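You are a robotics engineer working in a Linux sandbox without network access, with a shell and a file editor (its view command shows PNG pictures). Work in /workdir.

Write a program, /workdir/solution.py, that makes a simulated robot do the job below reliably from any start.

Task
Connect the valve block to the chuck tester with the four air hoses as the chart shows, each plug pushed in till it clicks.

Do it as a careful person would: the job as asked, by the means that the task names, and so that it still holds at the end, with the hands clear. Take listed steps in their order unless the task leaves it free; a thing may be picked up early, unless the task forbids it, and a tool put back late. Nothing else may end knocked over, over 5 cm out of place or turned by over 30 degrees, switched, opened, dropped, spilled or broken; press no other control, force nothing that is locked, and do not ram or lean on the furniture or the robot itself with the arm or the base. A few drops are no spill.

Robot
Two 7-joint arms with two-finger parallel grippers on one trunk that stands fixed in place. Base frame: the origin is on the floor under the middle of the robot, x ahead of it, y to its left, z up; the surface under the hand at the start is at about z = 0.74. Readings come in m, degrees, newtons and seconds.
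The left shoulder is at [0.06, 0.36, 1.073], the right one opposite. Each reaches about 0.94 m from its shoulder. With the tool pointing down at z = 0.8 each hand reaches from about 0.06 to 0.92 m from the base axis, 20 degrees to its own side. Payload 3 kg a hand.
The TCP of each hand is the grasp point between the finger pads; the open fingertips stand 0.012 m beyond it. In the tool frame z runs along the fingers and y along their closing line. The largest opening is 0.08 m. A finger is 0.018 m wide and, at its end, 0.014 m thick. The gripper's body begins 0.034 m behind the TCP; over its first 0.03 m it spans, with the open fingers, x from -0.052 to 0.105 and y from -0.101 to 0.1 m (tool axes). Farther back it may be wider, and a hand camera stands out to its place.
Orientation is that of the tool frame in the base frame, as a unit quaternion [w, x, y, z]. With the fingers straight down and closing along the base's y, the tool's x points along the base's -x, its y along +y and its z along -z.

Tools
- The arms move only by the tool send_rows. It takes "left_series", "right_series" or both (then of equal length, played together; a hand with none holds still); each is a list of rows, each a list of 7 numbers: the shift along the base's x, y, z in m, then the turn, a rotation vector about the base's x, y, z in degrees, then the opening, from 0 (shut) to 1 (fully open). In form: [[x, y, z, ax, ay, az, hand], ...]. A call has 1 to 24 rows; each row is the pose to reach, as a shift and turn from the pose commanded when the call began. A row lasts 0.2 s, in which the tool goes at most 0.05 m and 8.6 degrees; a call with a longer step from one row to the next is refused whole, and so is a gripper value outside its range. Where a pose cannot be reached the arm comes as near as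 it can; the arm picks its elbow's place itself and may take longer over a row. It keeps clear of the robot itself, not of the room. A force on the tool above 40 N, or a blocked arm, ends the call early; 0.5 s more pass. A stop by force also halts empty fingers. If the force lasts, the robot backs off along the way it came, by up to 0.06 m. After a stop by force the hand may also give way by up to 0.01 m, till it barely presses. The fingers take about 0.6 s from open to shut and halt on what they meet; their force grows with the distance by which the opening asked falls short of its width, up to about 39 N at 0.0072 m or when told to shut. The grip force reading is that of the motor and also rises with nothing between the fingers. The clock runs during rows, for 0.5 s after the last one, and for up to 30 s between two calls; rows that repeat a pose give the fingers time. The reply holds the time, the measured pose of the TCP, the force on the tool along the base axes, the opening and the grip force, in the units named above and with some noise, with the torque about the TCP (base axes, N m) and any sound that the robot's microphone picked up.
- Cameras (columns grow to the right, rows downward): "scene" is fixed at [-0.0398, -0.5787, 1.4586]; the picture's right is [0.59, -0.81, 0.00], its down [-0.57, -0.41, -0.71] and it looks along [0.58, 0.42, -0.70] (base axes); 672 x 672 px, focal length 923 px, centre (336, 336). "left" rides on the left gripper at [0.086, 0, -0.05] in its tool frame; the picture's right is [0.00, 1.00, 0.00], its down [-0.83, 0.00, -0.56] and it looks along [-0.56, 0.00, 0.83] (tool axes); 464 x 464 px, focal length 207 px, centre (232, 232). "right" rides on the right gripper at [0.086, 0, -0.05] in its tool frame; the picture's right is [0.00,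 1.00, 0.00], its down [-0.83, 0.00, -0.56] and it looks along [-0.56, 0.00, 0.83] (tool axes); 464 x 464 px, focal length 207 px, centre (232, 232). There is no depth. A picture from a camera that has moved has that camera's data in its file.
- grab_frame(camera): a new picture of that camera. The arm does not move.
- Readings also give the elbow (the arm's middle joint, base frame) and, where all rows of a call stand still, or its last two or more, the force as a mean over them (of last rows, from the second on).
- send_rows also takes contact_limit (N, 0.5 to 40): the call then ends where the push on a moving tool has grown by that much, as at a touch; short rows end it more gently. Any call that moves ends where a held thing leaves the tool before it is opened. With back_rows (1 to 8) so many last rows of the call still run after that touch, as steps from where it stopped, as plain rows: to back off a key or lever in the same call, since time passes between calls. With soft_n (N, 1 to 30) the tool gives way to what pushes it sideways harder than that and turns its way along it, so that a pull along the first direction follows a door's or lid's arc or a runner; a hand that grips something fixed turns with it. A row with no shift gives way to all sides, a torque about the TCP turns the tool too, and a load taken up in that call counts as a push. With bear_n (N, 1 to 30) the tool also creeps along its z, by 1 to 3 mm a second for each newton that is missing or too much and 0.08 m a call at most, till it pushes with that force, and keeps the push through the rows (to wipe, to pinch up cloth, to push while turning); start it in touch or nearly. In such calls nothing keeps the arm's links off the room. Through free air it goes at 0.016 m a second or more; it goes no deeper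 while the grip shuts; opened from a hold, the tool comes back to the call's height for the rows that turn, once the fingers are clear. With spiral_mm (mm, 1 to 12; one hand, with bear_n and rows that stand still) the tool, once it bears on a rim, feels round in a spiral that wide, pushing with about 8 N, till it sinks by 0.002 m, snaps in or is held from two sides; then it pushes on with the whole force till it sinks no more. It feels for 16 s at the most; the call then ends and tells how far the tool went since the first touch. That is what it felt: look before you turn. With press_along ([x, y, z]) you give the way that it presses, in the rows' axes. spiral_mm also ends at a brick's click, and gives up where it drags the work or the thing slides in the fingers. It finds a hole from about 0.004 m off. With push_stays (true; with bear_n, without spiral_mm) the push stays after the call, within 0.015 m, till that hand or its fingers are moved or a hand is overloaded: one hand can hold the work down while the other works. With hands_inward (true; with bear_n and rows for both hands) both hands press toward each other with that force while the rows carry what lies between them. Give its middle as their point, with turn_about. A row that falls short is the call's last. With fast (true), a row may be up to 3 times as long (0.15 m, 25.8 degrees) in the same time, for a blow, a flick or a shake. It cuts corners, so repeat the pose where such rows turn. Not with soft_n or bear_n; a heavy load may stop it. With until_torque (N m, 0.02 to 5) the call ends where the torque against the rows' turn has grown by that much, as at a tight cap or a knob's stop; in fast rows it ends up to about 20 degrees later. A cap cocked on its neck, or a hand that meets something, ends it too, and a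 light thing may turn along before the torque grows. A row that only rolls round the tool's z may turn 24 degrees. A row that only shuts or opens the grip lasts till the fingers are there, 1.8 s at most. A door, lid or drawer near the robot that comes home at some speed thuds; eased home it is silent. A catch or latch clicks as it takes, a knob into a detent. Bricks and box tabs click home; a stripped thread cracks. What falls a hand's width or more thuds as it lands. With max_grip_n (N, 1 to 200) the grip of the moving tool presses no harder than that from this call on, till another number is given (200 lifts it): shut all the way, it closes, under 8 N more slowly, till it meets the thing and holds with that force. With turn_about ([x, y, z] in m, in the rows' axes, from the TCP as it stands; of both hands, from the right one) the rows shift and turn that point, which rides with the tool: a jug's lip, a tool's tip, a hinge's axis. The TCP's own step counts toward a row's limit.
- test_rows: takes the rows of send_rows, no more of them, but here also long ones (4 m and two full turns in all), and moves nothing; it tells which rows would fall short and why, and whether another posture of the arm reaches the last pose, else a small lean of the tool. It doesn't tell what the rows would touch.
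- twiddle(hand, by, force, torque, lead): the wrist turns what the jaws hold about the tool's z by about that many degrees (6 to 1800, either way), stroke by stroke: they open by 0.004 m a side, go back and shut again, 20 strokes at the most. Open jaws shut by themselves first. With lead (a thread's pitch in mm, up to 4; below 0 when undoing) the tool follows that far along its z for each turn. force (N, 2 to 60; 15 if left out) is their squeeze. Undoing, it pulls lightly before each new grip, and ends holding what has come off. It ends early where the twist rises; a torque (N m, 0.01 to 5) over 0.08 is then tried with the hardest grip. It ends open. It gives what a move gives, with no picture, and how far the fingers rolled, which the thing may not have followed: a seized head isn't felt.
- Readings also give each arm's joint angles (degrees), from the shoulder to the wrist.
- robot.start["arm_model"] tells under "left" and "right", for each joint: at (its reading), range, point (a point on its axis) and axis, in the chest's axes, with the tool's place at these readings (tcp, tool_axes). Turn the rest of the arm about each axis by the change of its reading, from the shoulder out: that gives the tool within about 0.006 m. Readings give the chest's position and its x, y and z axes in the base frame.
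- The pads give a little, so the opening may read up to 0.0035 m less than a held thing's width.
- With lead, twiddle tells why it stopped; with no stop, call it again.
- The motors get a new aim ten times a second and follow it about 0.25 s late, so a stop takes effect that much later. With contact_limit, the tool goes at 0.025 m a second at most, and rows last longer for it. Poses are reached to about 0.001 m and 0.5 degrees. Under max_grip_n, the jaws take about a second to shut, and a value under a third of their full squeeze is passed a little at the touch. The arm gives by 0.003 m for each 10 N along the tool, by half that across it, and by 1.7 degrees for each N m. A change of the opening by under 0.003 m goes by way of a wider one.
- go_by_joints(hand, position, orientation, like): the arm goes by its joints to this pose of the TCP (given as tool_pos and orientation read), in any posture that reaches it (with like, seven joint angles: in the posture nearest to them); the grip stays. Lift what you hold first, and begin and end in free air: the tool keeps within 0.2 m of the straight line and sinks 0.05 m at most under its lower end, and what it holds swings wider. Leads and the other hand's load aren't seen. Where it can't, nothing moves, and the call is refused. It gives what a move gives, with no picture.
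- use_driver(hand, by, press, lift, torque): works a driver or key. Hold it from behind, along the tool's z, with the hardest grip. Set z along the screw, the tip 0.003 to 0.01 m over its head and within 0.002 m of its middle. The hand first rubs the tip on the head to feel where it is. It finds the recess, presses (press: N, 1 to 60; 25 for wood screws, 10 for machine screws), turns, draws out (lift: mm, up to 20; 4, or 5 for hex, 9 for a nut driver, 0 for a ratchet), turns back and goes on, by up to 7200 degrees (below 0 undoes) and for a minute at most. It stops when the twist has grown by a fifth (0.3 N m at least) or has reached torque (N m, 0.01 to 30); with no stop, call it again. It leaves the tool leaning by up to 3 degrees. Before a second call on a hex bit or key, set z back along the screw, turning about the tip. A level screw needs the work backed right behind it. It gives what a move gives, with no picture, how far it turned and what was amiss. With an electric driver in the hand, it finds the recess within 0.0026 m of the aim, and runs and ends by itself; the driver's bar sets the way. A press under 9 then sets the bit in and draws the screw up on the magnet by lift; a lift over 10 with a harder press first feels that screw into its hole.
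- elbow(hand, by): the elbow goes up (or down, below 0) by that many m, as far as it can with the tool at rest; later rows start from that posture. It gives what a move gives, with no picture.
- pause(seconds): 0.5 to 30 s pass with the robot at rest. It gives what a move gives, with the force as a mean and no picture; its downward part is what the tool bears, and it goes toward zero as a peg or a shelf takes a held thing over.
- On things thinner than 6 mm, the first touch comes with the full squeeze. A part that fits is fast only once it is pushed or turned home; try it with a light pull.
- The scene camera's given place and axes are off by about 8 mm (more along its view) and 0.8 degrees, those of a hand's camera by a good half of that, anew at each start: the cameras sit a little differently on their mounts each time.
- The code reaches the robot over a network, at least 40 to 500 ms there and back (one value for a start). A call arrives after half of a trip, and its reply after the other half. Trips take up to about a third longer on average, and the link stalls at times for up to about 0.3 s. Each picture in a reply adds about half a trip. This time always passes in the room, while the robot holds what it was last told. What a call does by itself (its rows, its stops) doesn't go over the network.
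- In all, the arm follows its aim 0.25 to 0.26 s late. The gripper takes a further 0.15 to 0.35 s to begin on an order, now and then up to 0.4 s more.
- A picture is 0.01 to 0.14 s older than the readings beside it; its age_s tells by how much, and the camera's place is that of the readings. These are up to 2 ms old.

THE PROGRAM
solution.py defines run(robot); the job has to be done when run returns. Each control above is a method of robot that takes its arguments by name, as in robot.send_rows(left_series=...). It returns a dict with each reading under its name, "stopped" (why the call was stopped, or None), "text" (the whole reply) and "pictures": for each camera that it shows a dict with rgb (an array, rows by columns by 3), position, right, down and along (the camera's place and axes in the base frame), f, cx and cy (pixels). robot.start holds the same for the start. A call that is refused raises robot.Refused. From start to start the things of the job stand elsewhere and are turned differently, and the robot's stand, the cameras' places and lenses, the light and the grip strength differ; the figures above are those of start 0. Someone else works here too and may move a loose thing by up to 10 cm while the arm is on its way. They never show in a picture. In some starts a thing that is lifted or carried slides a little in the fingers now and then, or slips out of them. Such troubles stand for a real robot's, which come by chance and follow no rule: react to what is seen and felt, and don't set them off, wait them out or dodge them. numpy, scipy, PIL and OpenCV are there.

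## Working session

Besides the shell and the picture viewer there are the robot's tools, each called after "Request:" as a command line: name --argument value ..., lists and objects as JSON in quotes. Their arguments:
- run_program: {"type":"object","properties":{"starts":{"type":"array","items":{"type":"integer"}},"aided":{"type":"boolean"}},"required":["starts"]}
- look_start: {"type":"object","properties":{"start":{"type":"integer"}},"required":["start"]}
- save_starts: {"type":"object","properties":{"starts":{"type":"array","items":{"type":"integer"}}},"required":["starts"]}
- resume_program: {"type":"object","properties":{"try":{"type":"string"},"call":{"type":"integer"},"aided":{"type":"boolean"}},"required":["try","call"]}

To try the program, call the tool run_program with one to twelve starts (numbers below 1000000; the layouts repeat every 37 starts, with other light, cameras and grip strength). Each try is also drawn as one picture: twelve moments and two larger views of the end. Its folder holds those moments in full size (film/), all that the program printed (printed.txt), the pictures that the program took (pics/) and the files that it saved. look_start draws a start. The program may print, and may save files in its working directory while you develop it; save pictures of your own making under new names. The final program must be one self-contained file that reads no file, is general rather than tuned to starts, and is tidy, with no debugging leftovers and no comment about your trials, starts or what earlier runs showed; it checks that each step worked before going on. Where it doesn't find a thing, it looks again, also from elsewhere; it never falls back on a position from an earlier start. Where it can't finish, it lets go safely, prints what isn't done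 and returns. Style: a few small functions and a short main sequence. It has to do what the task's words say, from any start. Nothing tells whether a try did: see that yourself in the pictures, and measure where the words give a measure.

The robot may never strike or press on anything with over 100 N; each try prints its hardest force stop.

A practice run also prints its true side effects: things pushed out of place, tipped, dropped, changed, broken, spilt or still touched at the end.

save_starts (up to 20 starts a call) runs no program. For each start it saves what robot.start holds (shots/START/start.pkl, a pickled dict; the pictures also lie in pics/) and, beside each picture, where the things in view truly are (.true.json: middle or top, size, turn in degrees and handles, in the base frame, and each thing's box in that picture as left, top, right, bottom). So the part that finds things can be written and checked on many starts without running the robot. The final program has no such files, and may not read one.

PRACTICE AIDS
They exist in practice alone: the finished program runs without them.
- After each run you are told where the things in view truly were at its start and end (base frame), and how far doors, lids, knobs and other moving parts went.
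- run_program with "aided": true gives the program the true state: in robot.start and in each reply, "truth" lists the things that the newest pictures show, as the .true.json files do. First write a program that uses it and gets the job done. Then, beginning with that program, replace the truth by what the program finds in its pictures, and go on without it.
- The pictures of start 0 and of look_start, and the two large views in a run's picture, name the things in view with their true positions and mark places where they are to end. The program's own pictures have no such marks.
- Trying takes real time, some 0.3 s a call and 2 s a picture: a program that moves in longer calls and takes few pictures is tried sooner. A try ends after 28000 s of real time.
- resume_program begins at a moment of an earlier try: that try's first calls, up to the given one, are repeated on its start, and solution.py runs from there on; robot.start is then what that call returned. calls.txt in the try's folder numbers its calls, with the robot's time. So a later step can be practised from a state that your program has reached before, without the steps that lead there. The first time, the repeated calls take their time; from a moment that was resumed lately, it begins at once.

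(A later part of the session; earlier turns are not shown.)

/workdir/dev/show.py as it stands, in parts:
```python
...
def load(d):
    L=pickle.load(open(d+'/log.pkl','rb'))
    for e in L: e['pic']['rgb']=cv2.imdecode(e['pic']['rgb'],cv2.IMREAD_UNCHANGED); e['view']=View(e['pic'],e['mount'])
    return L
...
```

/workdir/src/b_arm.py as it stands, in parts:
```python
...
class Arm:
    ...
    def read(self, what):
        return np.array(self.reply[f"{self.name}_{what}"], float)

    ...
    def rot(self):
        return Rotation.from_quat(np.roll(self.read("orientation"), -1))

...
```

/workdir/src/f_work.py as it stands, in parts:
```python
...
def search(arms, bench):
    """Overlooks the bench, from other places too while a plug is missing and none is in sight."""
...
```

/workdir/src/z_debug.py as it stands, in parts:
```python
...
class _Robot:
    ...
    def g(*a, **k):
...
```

View /workdir/v/a.png

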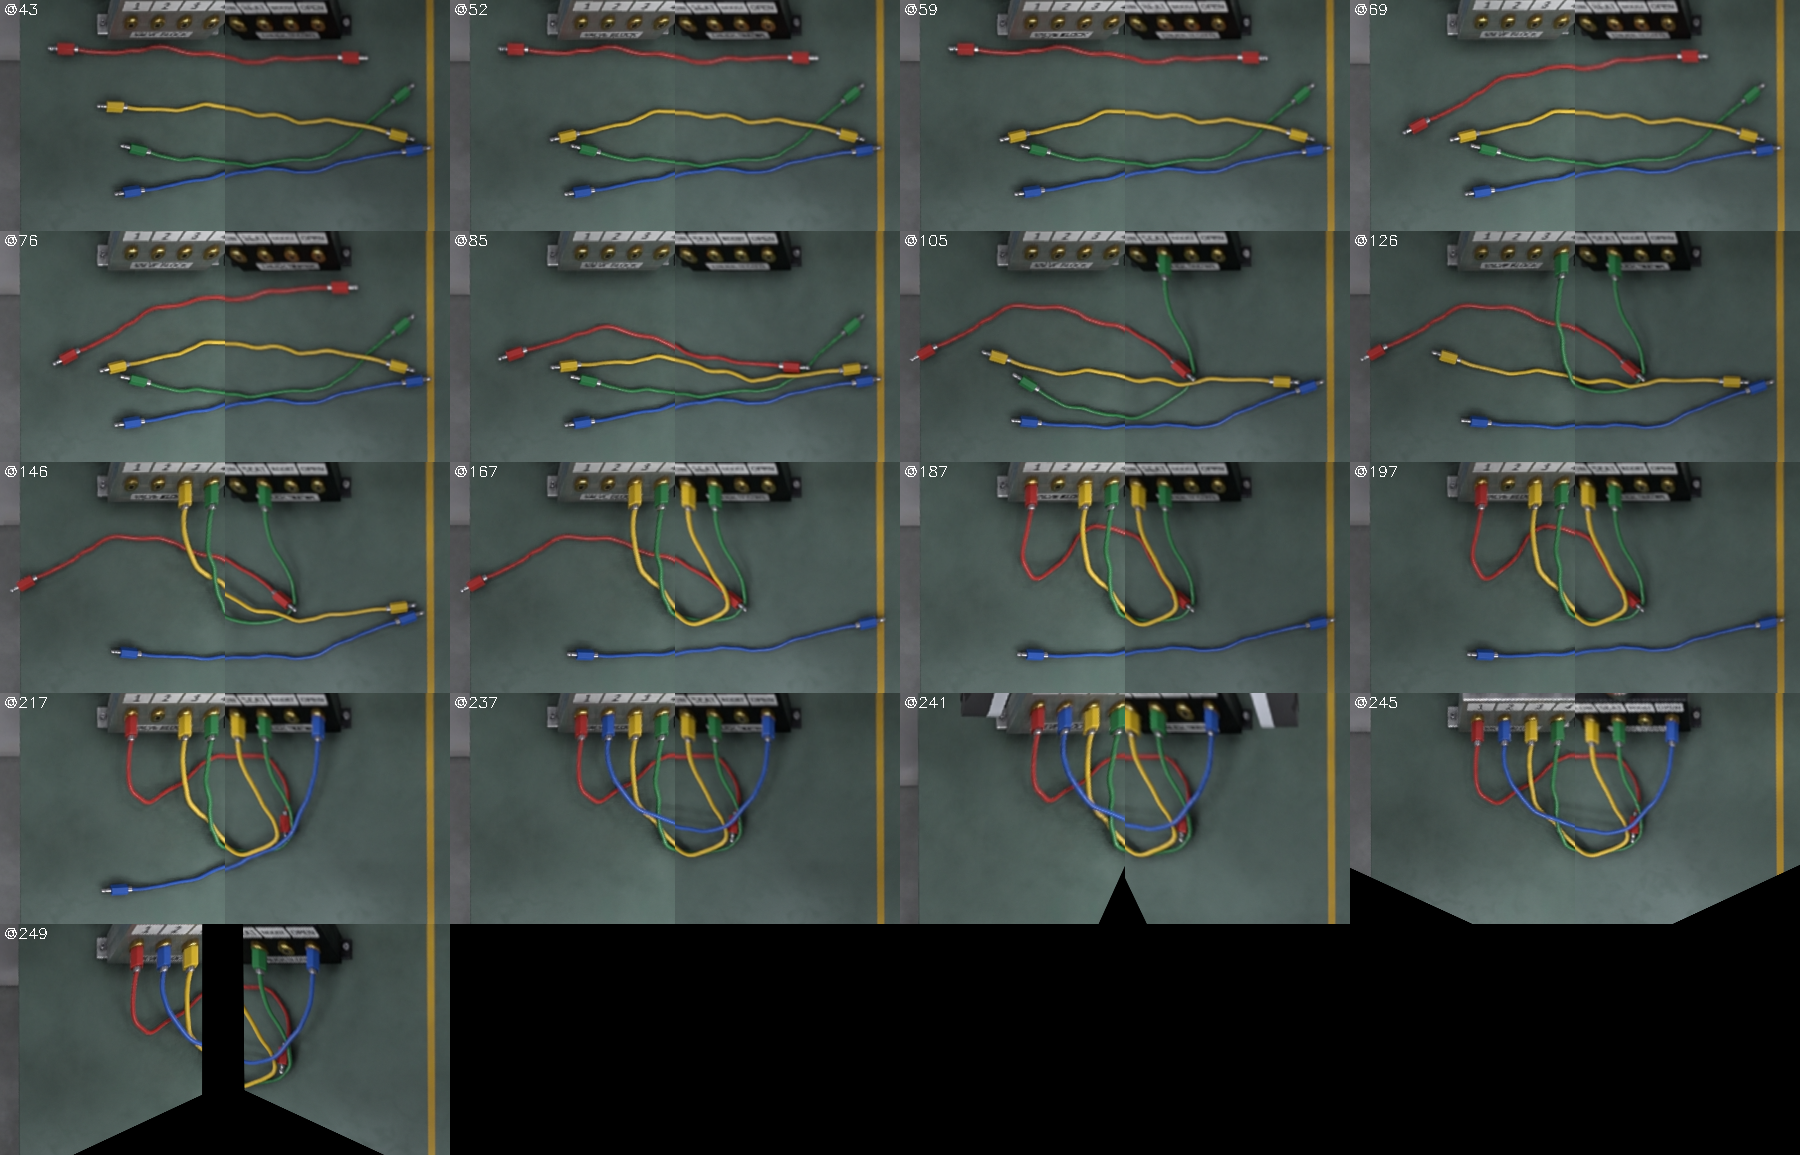

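```bash
cd /workdir; cat > dev/ik.py <<'E'
import pickle,numpy as np,sys
from scipy.spatial.transform import Rotation as R
from scipy.optimize import least_squares
M=pickle.load(open('shots/0/start.pkl','rb'))['arm_model']
def att(h,l,r=0): return R.from_euler("ZYX",[h,-l,180+r],degrees=True)
def fk(n,q):
    m=M[n]; T=np.eye(4)
    for a,p,d in zip(m['axis'],m['point'],np.radians(q-np.array(m['at']))):
        a=np.array(a)/np.linalg.norm(a); K=np.array([[0,-a[2],a[1]],[a[2],0,-a[0]],[-a[1],a[0],0]])
        r=np.eye(3)+np.sin(d)*K+(1-np.cos(d))*K@K; S=np.eye(4); S[:3,:3]=r; S[:3,3]=p-r@p; T=T@S
    return T[:3,:3]@m['tcp']+T[:3,3]+[0,0,1.073], T[:3,:3]@np.array(m['tool_axes']).T
def ik(n,pos,rot,like,w=1e-5):
    lo,hi=np.array(M[n]['range']).T; Rm=rot.as_matrix()
    def e(q):
        p,r=fk(n,q); return np.r_[p-pos,0.2*(r-Rm).ravel(),w*(q-like)]
    s=least_squares(e,np.clip(like,lo+1,hi-1),bounds=(lo,hi))
    return s.x,np.abs(s.fun[:12]).max()
if __name__=='__main__':
    rng=np.random.default_rng(0); lo,hi=np.array(M['right']['range']).T
    for pos,h,l in (([.272,-.31,.856],-90,20),([.272,-.31,.756],-90,20),([.272,-.31,.856],-90,37),([.272,-.31,.80],-90,37)):
        print(pos,h,l); S=[]
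        for _ in range(40):
            q,e=ik('right',np.array(pos),att(h,l),rng.uniform(lo,hi)*[.6,1,.6,1,1,1,1])
            if e<2e-3: S.append(q)
        S.sort(key=lambda q:q[4])
        last=None
        for q in S:
            if last is None or abs(q-last).max()>25: print('   ',q.round().astype(int).tolist()); last=q
E
python dev/ik.py
```

```text
[0.272, -0.31, 0.856] -90 20
    [33, 10, 6, 155, 148, -32, -201]
[0.272, -0.31, 0.756] -90 20
    [70, 35, -42, 149, -157, -15, 98]
    [81, 41, -60, 156, -120, -19, 56]
    [90, -80, -113, 172, -114, 97, -7]
    [-88, -55, 112, 160, -99, -33, 38]
    [114, -34, -114, 169, -96, 51, 3]
    [-40, 17, 46, 169, -89, 32, 4]
    [-10, 12, 19, 169, -85, 24, 4]
    [21, 12, -10, 170, -81, 18, 2]
    [50, 14, -37, 170, -75, 11, -1]
    [76, 21, -56, 174, -53, 2, -17]
    [89, 26, -35, 173, 60, 4, -96]
    [134, 63, -57, 169, 95, 48, -111]
    [-45, -64, 122, 169, 95, 49, -111]
    [10, 33, 33, 160, 99, -33, -145]
    [-35, -79, 123, 170, 101, 65, -109]
    [147, 81, -57, 170, 102, 69, -108]
    [-20, -99, 129, 171, 110, 89, -103]
    [-124, -31, 164, 150, 154, -15, -202]
[0.272, -0.31, 0.856] -90 37
    [-75, 94, 90, 169, -88, 130, 5]
    [105, -87, -89, 169, -86, 124, 4]
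    [-88, 32, 112, 171, -64, 73, -7]
    [72, -20, -45, 173, -54, 60, -14]
    [49, -16, -19, 174, -47, 54, -19]
    [-26, -58, 95, 174, 46, 54, -83]
    [-19, -99, 108, 170, 73, 89, -101]
[0.272, -0.31, 0.8] -90 37
    [92, 47, -52, 144, -164, -32, 116]
    [106, -87, -102, 168, -99, 121, 5]
    [-73, 83, 78, 167, -97, 118, 5]
    [114, -50, -99, 167, -84, 86, 5]
    [-65, 41, 82, 168, -80, 78, 4]
    [-33, 3, 60, 171, -56, 43, -9]
    [-2, 2, 30, 171, -55, 42, -10]
    [25, 1, 4, 171, -54, 41, -10]
    [57, 1, -28, 171, -53, 41, -11]
    [85, 2, -56, 171, -52, 40, -12]
    [-58, -17, 96, 174, -25, 29, -29]
    [-49, -35, 108, 174, 25, 29, -63]
    [145, 66, -66, 169, 67, 54, -90]
```

```bash
cd /workdir; grep -v '^   #' runs/018_start13/log.txt | sed -n '/pick_up.*right yellow/,$p' | grep -v gap | grep -v '^carry\|^push_in\|^let_go' | tr '\n' '|' | sed 's/|   landing/ land/g; s/|   held/ held/g; s/overlook @[0-9]* *|/ov/g; s/|/\n/g' | cut -c1-150; grep -h spiral_mm runs/018_start*/log.txt | grep -v snap | sed "s/ j\[[^]]*\]//; s/ send//; s/'//g; s/, /,/g; s/,spiral[^}]*}//" | cut -c1-170; python dev/show.py runs/018_start13 maps 90 999
```

```text
pick_up @165 right yellow [-110.3, -201.4] h312 s0.93 land 0.0 0 held [-0.4, 0.0, 9.2]
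ov    rL[-140, 139]h91s0.95 rR[-176, -337]h265s0.94 bR[-154, -199]h299s0.91
pick_up @186 right red [-176.4, -336.6] h265 s0.94 land 0.01 -5 held [0.5, -0.0, 9.0]
ov    rL[-116, 210]h62s0.93 bR[-105, -197]h291s0.94
pick_up @208 left red [-115.8, 210.4] h62 s0.93 land 0.0 0 held [-0.2, -0.0, 8.9]
ov    bR[-65, -148]h312s0.92
rake @228 right blue [-65.0, -147.6] h312 s0.92
ov    bR[-62, -144]h316s0.87
pick_up @238 right blue [-62.3, -144.3] h316 s0.87 land 0.02 -10 held [-1.4, 0.0, 8.8]
!! push_in: the plug did not click in
ov    rR[-64, -184]h314s0.90 bR[-72, -152]h347s0.94
rake @265 right red [-64.4, -184.4] h314 s0.90
ov    rR[-86, -201]h302s0.91 bR[-73, -154]h349s0.91
pick_up @274 right red [-85.7, -200.5] h302 s0.91 land 0.0 0 held [0.2, -0.0, 8.6]
!! push_in: the plug did not click in
ov    rR[-100, -201]h302s0.93 bR[-92, -175]h336s0.95
pick_up @300 right red [-99.5, -200.9] h302 s0.93 land 0.03 15 held [0.8, 0.0, 8.8]
ov    
ov    rR[-38, -130]h0.124146875422721s1.00 bR[-44, -141]h13s0.66
reconnect @327 right red [-38.3, -129.9] h0.124146875422721 s1.00
!! reconnect: the fingers did not get the plug
ov    
ov    bR[-25, 104]h2s0.63
rake @346 right blue [-25.0, 104.4] h2 s0.63
!! rake: the right hand did not reach [ 0.377 -0.068  0.794]
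ov    
ov    rR[14, -100]h82s0.67
rake @359 right red [14.1, -100.3] h82 s0.67
ov    rR[7, -111]h95s0.68
rake @369 right red [7.0, -111.0] h95 s0.68
ov    rR[7, -110]h97s0.67
rake @379 right red [6.6, -110.2] h97 s0.67
ov    rR[7, -110]h91s0.68 bR[-52, -107]h3s0.91
pick_up @389 right blue [-52.4, -107.2] h3 s0.91 land 0.42 5
!! pick_up: the fingers did not get the plug
ov    rR[7, -110]h102s0.66 bR[-51, -116]h2s0.84
pick_up @406 right blue [-51.0, -116.4] h2 s0.84 land 0.06 -25
!! pick_up: the fingers did not get the plug
ov    rR[6, -114]h358s0.67 bR[-52, -121]h353s0.77
pick_up @423 right blue [-52.5, -120.8] h-7 s0.77 land 0.08 -30 held [-2.9, -0.0, 14.7]
!! carry: the right hand did not reach [ 0.46  -0.28   0.801]
ov    rR[-54, -160]h328s0.91 bR[-131, -183]h331s0.95
pick_up @446 right red [-54.0, -160.3] h328 s0.91 land 0.0 0 held [1.0, 0.0, 8.7]
ov    rR[-41, -130]h0.124146875422721s1.00 bR[-132, -184]h331s0.95
reconnect @467 right red [-41.0, -129.9] h0.124146875422721 s1.00
!! reconnect: the fingers did not get the plug
ov    bR[-131, -183]h332s0.94
pick_up @480 right blue [-131.5, -183.3] h332 s0.94 land 0.0 0 held [0.1, -0.0, 8.0]
ov    
SUMMARY ~yR ~rL J bL bR !carry@93 J gL gR-5 yL yR (30) rR-5 J rL ~bR J bR-10 (30) !push_in@254 ~rR rR (30) !push_in@289 rR+15 RErR !reconnect@334 ~bR 
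   #280 t485.7 r n1 pos[593.6,-59.8,789.4] e[11.1,-0.4,-4.1] F[0.9,-0.5,0.1] w0.0155 {bear_n: 22  stopped in row 1 (right hand): it sank and bears again,or is held fro
   #179 t355.6 r n1 pos[546.3,-159.6,795.2] e[13.9,0.3,1.5] F[-0.4,-0.3,-1.5] w0.0171 {bear_n: 22  stopped in row 1 (right hand): it sank and bears again,or is held fro
   #253 t504.6 r n1 pos[541.8,-280.1,792.5] e[7.5,0.2,-1.1] F[-5.7,0.1,-1.7] w0.0153 {bear_n: 22  stopped in row 1 (right hand): it sank and bears again,or is held fro
   #254 t517.5 r n1 pos[543.2,-280.1,792.5] e[1.4,0.0,0.0] F[-1.9,0.2,-0.7] w0.0153 {bear_n: 30  stopped in row 1 (right hand): it sank and bears again,or is held fro
   #288 t586.8 r n1 pos[544.3,-238.9,799.7] e[11.7,0.7,5.5] F[-2.7,0.1,-0.4] w0.0152 {bear_n: 22  stopped in row 1 (right hand): it sank and bears again,or is held fro
   #289 t603.9 r n1 pos[544.4,-238.7,808.5] e[0.1,0.2,8.8] F[-6.5,0.5,-2.1] w0.0152 {bear_n: 30  
   #118 t216.9 r n1 pos[557.5,-149.7,794.1] e[24.5,0.8,0.3] F[-1.5,0.5,-0.6] w0.0171 {bear_n: 22  stopped in row 1 (right hand): it sank and bears again,or is held fro
   #119 t224.9 r n1 pos[558.1,-149.6,795.0] e[0.6,0.1,0.9] F[-0.6,-0.2,-1.2] w0.0171 {bear_n: 30  stopped in row 1 (right hand): it sank and bears again,or is held fro
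   #313 t608.9 r n1 pos[534.7,-150.9,795.5] e[1.2,-1.3,2.3] F[-6.1,-4.1,0.6] w0.0147 {bear_n: 22  stopped in row 1 (right hand): it sank and bears again,or is held fro
   #314 t617.4 r n1 pos[544.5,-150.9,795.9] e[9.8,0.0,0.4] F[-2.7,-1.2,-1.1] w0.0147 {bear_n: 30  stopped in row 1 (right hand): it sank and bears again,or is held fro
   #388 t756.1 r n1 pos[548.0,-230.9,792.9] e[14.2,-1.1,-0.8] F[-10.0,-0.1,-0.8] w0.017 {bear_n: 22  stopped in row 1 (right hand): it sank and bears again,or is held fro
   #389 t773.1 r n1 pos[545.6,-231.4,798.8] e[-2.4,-0.5,5.9] F[-6.6,3.3,-3.6] w0.017 {bear_n: 30  
   #443 t882.1 l n1 pos[540.8,53.5,804.8] e[8.2,-18.3,13.4] F[-0.6,-2.5,2.1] w0.0153 {bear_n: 22  stopped in row 1 (left hand): it sank and bears again,or is held from
   #444 t899.2 l n1 pos[541.3,58.3,807.4] e[0.5,4.8,2.6] F[-8.1,-5.2,-0.7] w0.0151 {bear_n: 30  
```

View /workdir/v/a.png

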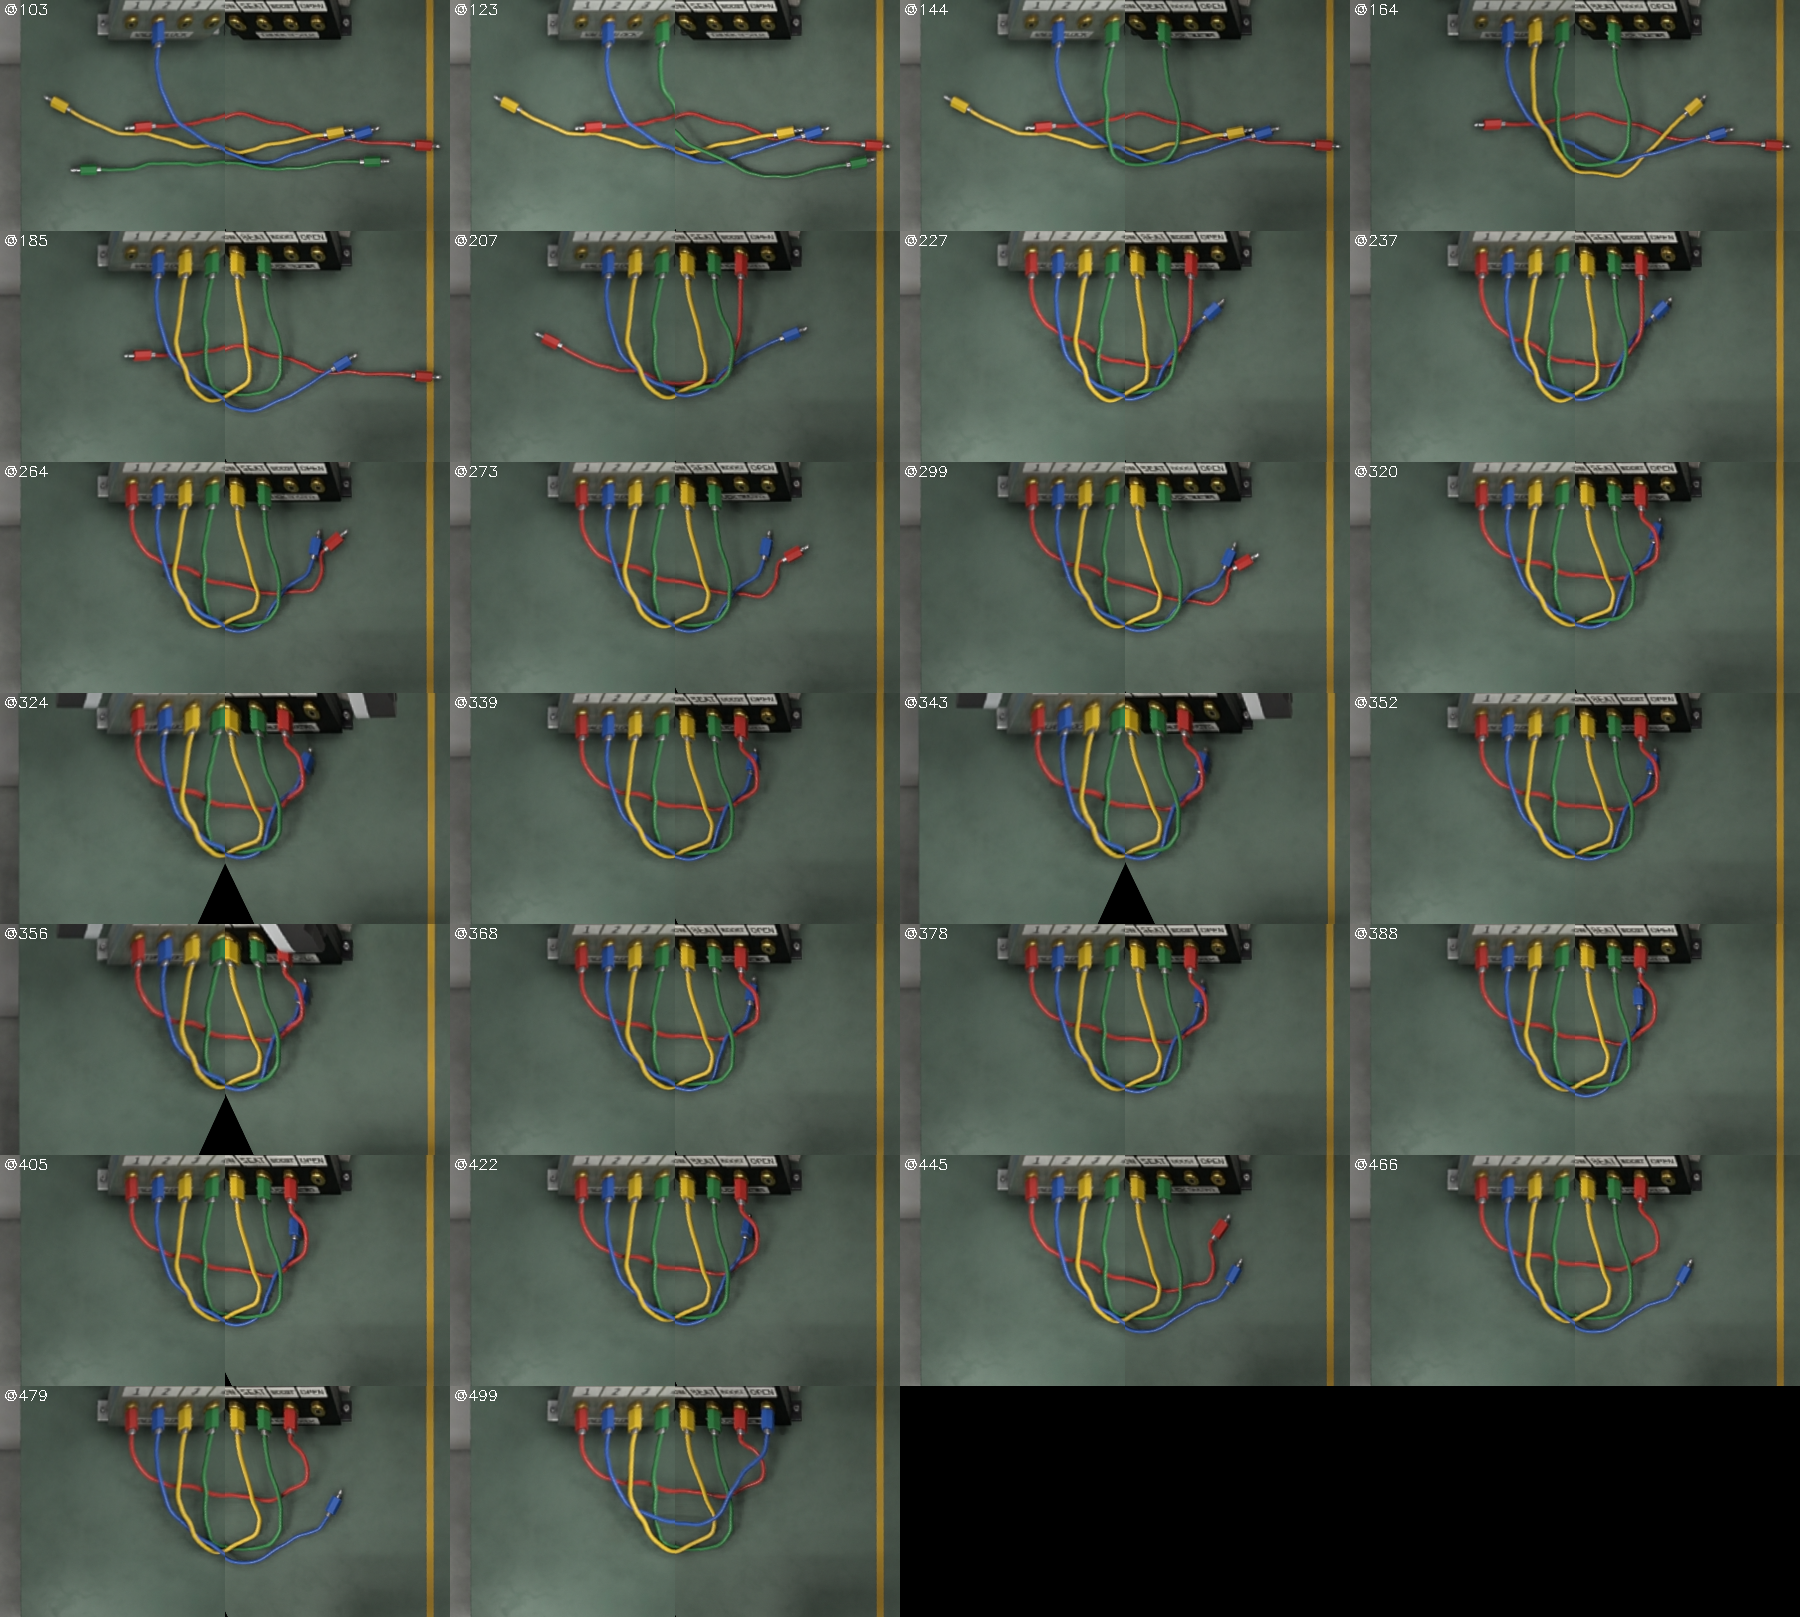

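```bash
cd /workdir; cat > dev/stat.py <<'E'
import sys,re,glob,numpy as np
rows=[]
for d in sorted(glob.glob(sys.argv[1])):
    L=open(d+'/log.txt').read().split('\n')
    for i,l in enumerate(L):
        if l.startswith('pick_up'): g=l; land=None
        if 'landing' in l: land=l.split()[1:]
        if l.startswith('   held'): held=l[8:].replace(' ',''); w0=re.search(r' w([0-9.]+)',L[i-1]).group(1)
        if 'spiral_mm' in l and "bear_n': 30" not in l:
            e=re.search(r' e(\[.*?\])',l).group(1).replace(' ',''); w1=re.search(r' w([0-9.]+)',L[i-1]).group(1); w2=re.search(r' w([0-9.]+)',l).group(1)
            t=float(re.search(r' t([0-9.]+)',l).group(1))-float(re.search(r' t([0-9.]+)',L[i-1]).group(1))
            rows.append((float(w1),'snap' in l,f"{d[5:]} {' '.join(g.split()[1:7])} land{land} held{held} w{w0},{w1},{w2} e{e} t{t:.1f} {'snap' if 'snap' in l else 'NO'}",float(e[1:].split(',')[0]),t))
print(len(rows),'insertions',sum(r[1] for r in rows),'snaps')
for r in sorted(rows):
    if r[0]<0.0164 or not r[1] or abs(r[3]-19.3)>3 or r[4]>6: print(r[2].replace("'",""))
E
python dev/stat.py 'runs/01[48]_*'; python dev/show.py runs/018_start13 pick_up 230 450
```

```text
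148 insertions 139 snaps
018_start13 @446 right red [-54.0, -160.3] h328 land[0.0, 0] held[1.0,0.0,8.7] w0.0149,0.0149,0.0148 e[14.5,1.2,-1.6] t3.8 snap
018_start6 @204 left red [-72.2, 267.9] h100 land[0.0, 0] held[1.0,-0.0,13.2] w0.0166,0.0149,0.0149 e[17.8,1.1,2.3] t3.9 snap
018_start9 @196 right yellow [-102.0, -223.0] h296 land[0.0, 0] held[-2.0,0.0,8.8] w0.015,0.015,0.015 e[15.0,1.4,-2.5] t4.8 snap
018_start13 @300 right red [-99.5, -200.9] h302 land[0.03, 15] held[0.8,0.0,8.8] w0.0151,0.0151,0.015 e[23.6,0.8,-4.6] t9.3 snap
018_start13 @480 right blue [-131.5, -183.3] h332 land[0.0, 0] held[0.1,-0.0,8.0] w0.0151,0.0151,0.0151 e[18.3,0.2,-2.3] t4.0 snap
018_start7 @127 right green [-169.5, -310.3] h256 land[0.0, 0] held[0.9,0.0,8.8] w0.0171,0.0151,0.0151 e[18.6,-0.1,1.2] t4.1 snap
018_start13 @274 right red [-85.7, -200.5] h302 land[0.0, 0] held[0.2,-0.0,8.6] w0.0152,0.0152,0.0152 e[11.7,0.7,5.5] t8.9 NO
014_start1 @90 left green [-216.4, 294.0] h95 land[0.0, 0] held[1.3,-0.0,8.1] w0.0178,0.0152,0.0152 e[17.9,-0.8,1.3] t5.1 snap
018_start2 @417 right blue [-109.4, -125.7] h11 land[0.08, 40] held[-0.7,-0.0,9.0] w0.0171,0.0153,0.0153 e[8.2,-18.3,13.4] t6.9 NO
014_start3 @131 left yellow [-79.1, 292.3] h56 land[0.0, 0] held[0.5,0.0,8.1] w0.0171,0.0153,0.0152 e[19.8,-0.0,0.2] t3.9 snap
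018_start11 @223 left red [-251.2, 211.3] h99 land[0.0, 0] held[0.8,-0.0,8.7] w0.0153,0.0153,0.0153 e[18.0,0.3,-1.2] t4.3 snap
018_start2 @192 left red [-221.0, 204.0] h95 land[0.0, 0] held[0.3,-0.0,9.0] w0.0153,0.0153,0.0155 e[18.7,0.1,-0.1] t4.3 snap
018_start13 @238 right blue [-62.3, -144.3] h316 land[0.02, -10] held[-1.4,0.0,8.8] w0.0154,0.0154,0.0153 e[7.5,0.2,-1.1] t5.4 NO
018_start9 @216 left red [-211.8, 208.6] h81 land[0.0, 0] held[1.2,0.0,8.6] w0.0154,0.0154,0.0153 e[19.7,-0.4,-0.2] t4.6 snap
018_start12 @266 right yellow [-76.3, -198.8] h326 land[0.0, 0] held[-1.2,-0.0,8.0] w0.0158,0.0155,0.0155 e[11.1,-0.4,-4.1] t6.7 NO
014_start1 @114 right green [-174.5, -311.4] h291 land[0.0, 0] held[1.2,-0.0,8.4] w0.0155,0.0155,0.0155 e[17.8,-0.3,-0.7] t4.0 snap
018_start14 @204 left red [-126.5, 216.1] h55 land[0.0, 0] held[1.1,-0.0,9.0] w0.0163,0.0162,0.0153 e[20.3,-1.3,-1.2] t4.2 snap
018_start13 @124 right green [-205.1, -310.6] h280 land[0.01, -5] held[0.2,0.0,9.1] w0.0167,0.0167,0.0167 e[19.2,-0.3,0.9] t13.5 snap
018_start2 @103 right green [-222.6, -298.3] h277 land[0.05, 25] held[-0.3,-0.0,9.8] w0.0169,0.0169,0.0171 e[24.5,0.8,0.3] t4.7 NO
014_start0 @87 right yellow [-166.6, -290.1] h282 land[0.05, 5] held[-0.7,0.0,6.9] w0.017,0.017,0.017 e[17.3,-1.4,-1.4] t4.0 NO
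018_start13 @165 right yellow [-110.3, -201.4] h312 land[0.0, 0] held[-0.4,0.0,9.2] w0.0171,0.0171,0.0171 e[13.9,0.3,1.5] t4.0 NO
018_start2 @372 right blue [-85.6, -132.6] h4 land[0.08, 30] held[-0.7,-0.0,9.0] w0.0171,0.0171,0.017 e[14.2,-1.1,-0.8] t4.2 NO
018_start15 @175 left red [-92.3, 247.5] h63 land[0.0, 0] held[0.3,-0.0,8.6] w0.0171,0.0171,0.0171 e[18.5,0.5,0.5] t6.2 snap
018_start2 @172 right red [-132.3, -302.5] h277 land[0.0, 0] held[0.4,0.0,8.6] w0.017,0.0171,0.0171 e[18.7,-0.0,0.0] t6.1 snap
018_start7 @86 right yellow [-85.6, -263.1] h257 land[0.0, 0] held[0.9,-0.0,8.2] w0.0172,0.0172,0.0172 e[18.4,-0.9,-0.3] t12.2 snap
018_start2 @298 right green [-101.0, -133.2] h343 land[0.09, -40] held[0.1,0.0,8.6] w0.0172,0.0173,0.0147 e[1.2,-1.3,2.3] t7.4 NO
018_start12 @189 left yellow [-77.7, 252.5] h74 land[0.0, 0] held[-1.9,-0.0,10.3] w0.0173,0.0173,0.0173 e[16.2,-0.9,-0.0] t3.8 snap
014_start5 @252 left red [-92.9, 212.8] h51 land[0.0, 0] held[0.9,-0.0,7.6] w0.0174,0.0174,0.0173 e[15.4,-0.4,0.6] t3.6 snap
014_start4 @146 right yellow [-102.2, -177.3] h277 land[0.01, -5] held[0.8,-0.0,8.5] w0.0174,0.0175,0.0175 e[19.8,0.3,-3.6] t7.1 snap
014_start4 @98 left green [-227.4, 278.0] h95 land[0.0, 0] held[1.0,-0.0,8.5] w0.0174,0.0175,0.0174 e[17.7,1.8,-0.2] t10.6 snap
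018_start6 @72 left green [-260.8, 264.9] h95 land[0.0, 0] held[0.6,-0.0,8.4] w0.0175,0.0175,0.0169 e[18.7,2.0,1.2] t10.6 snap
```

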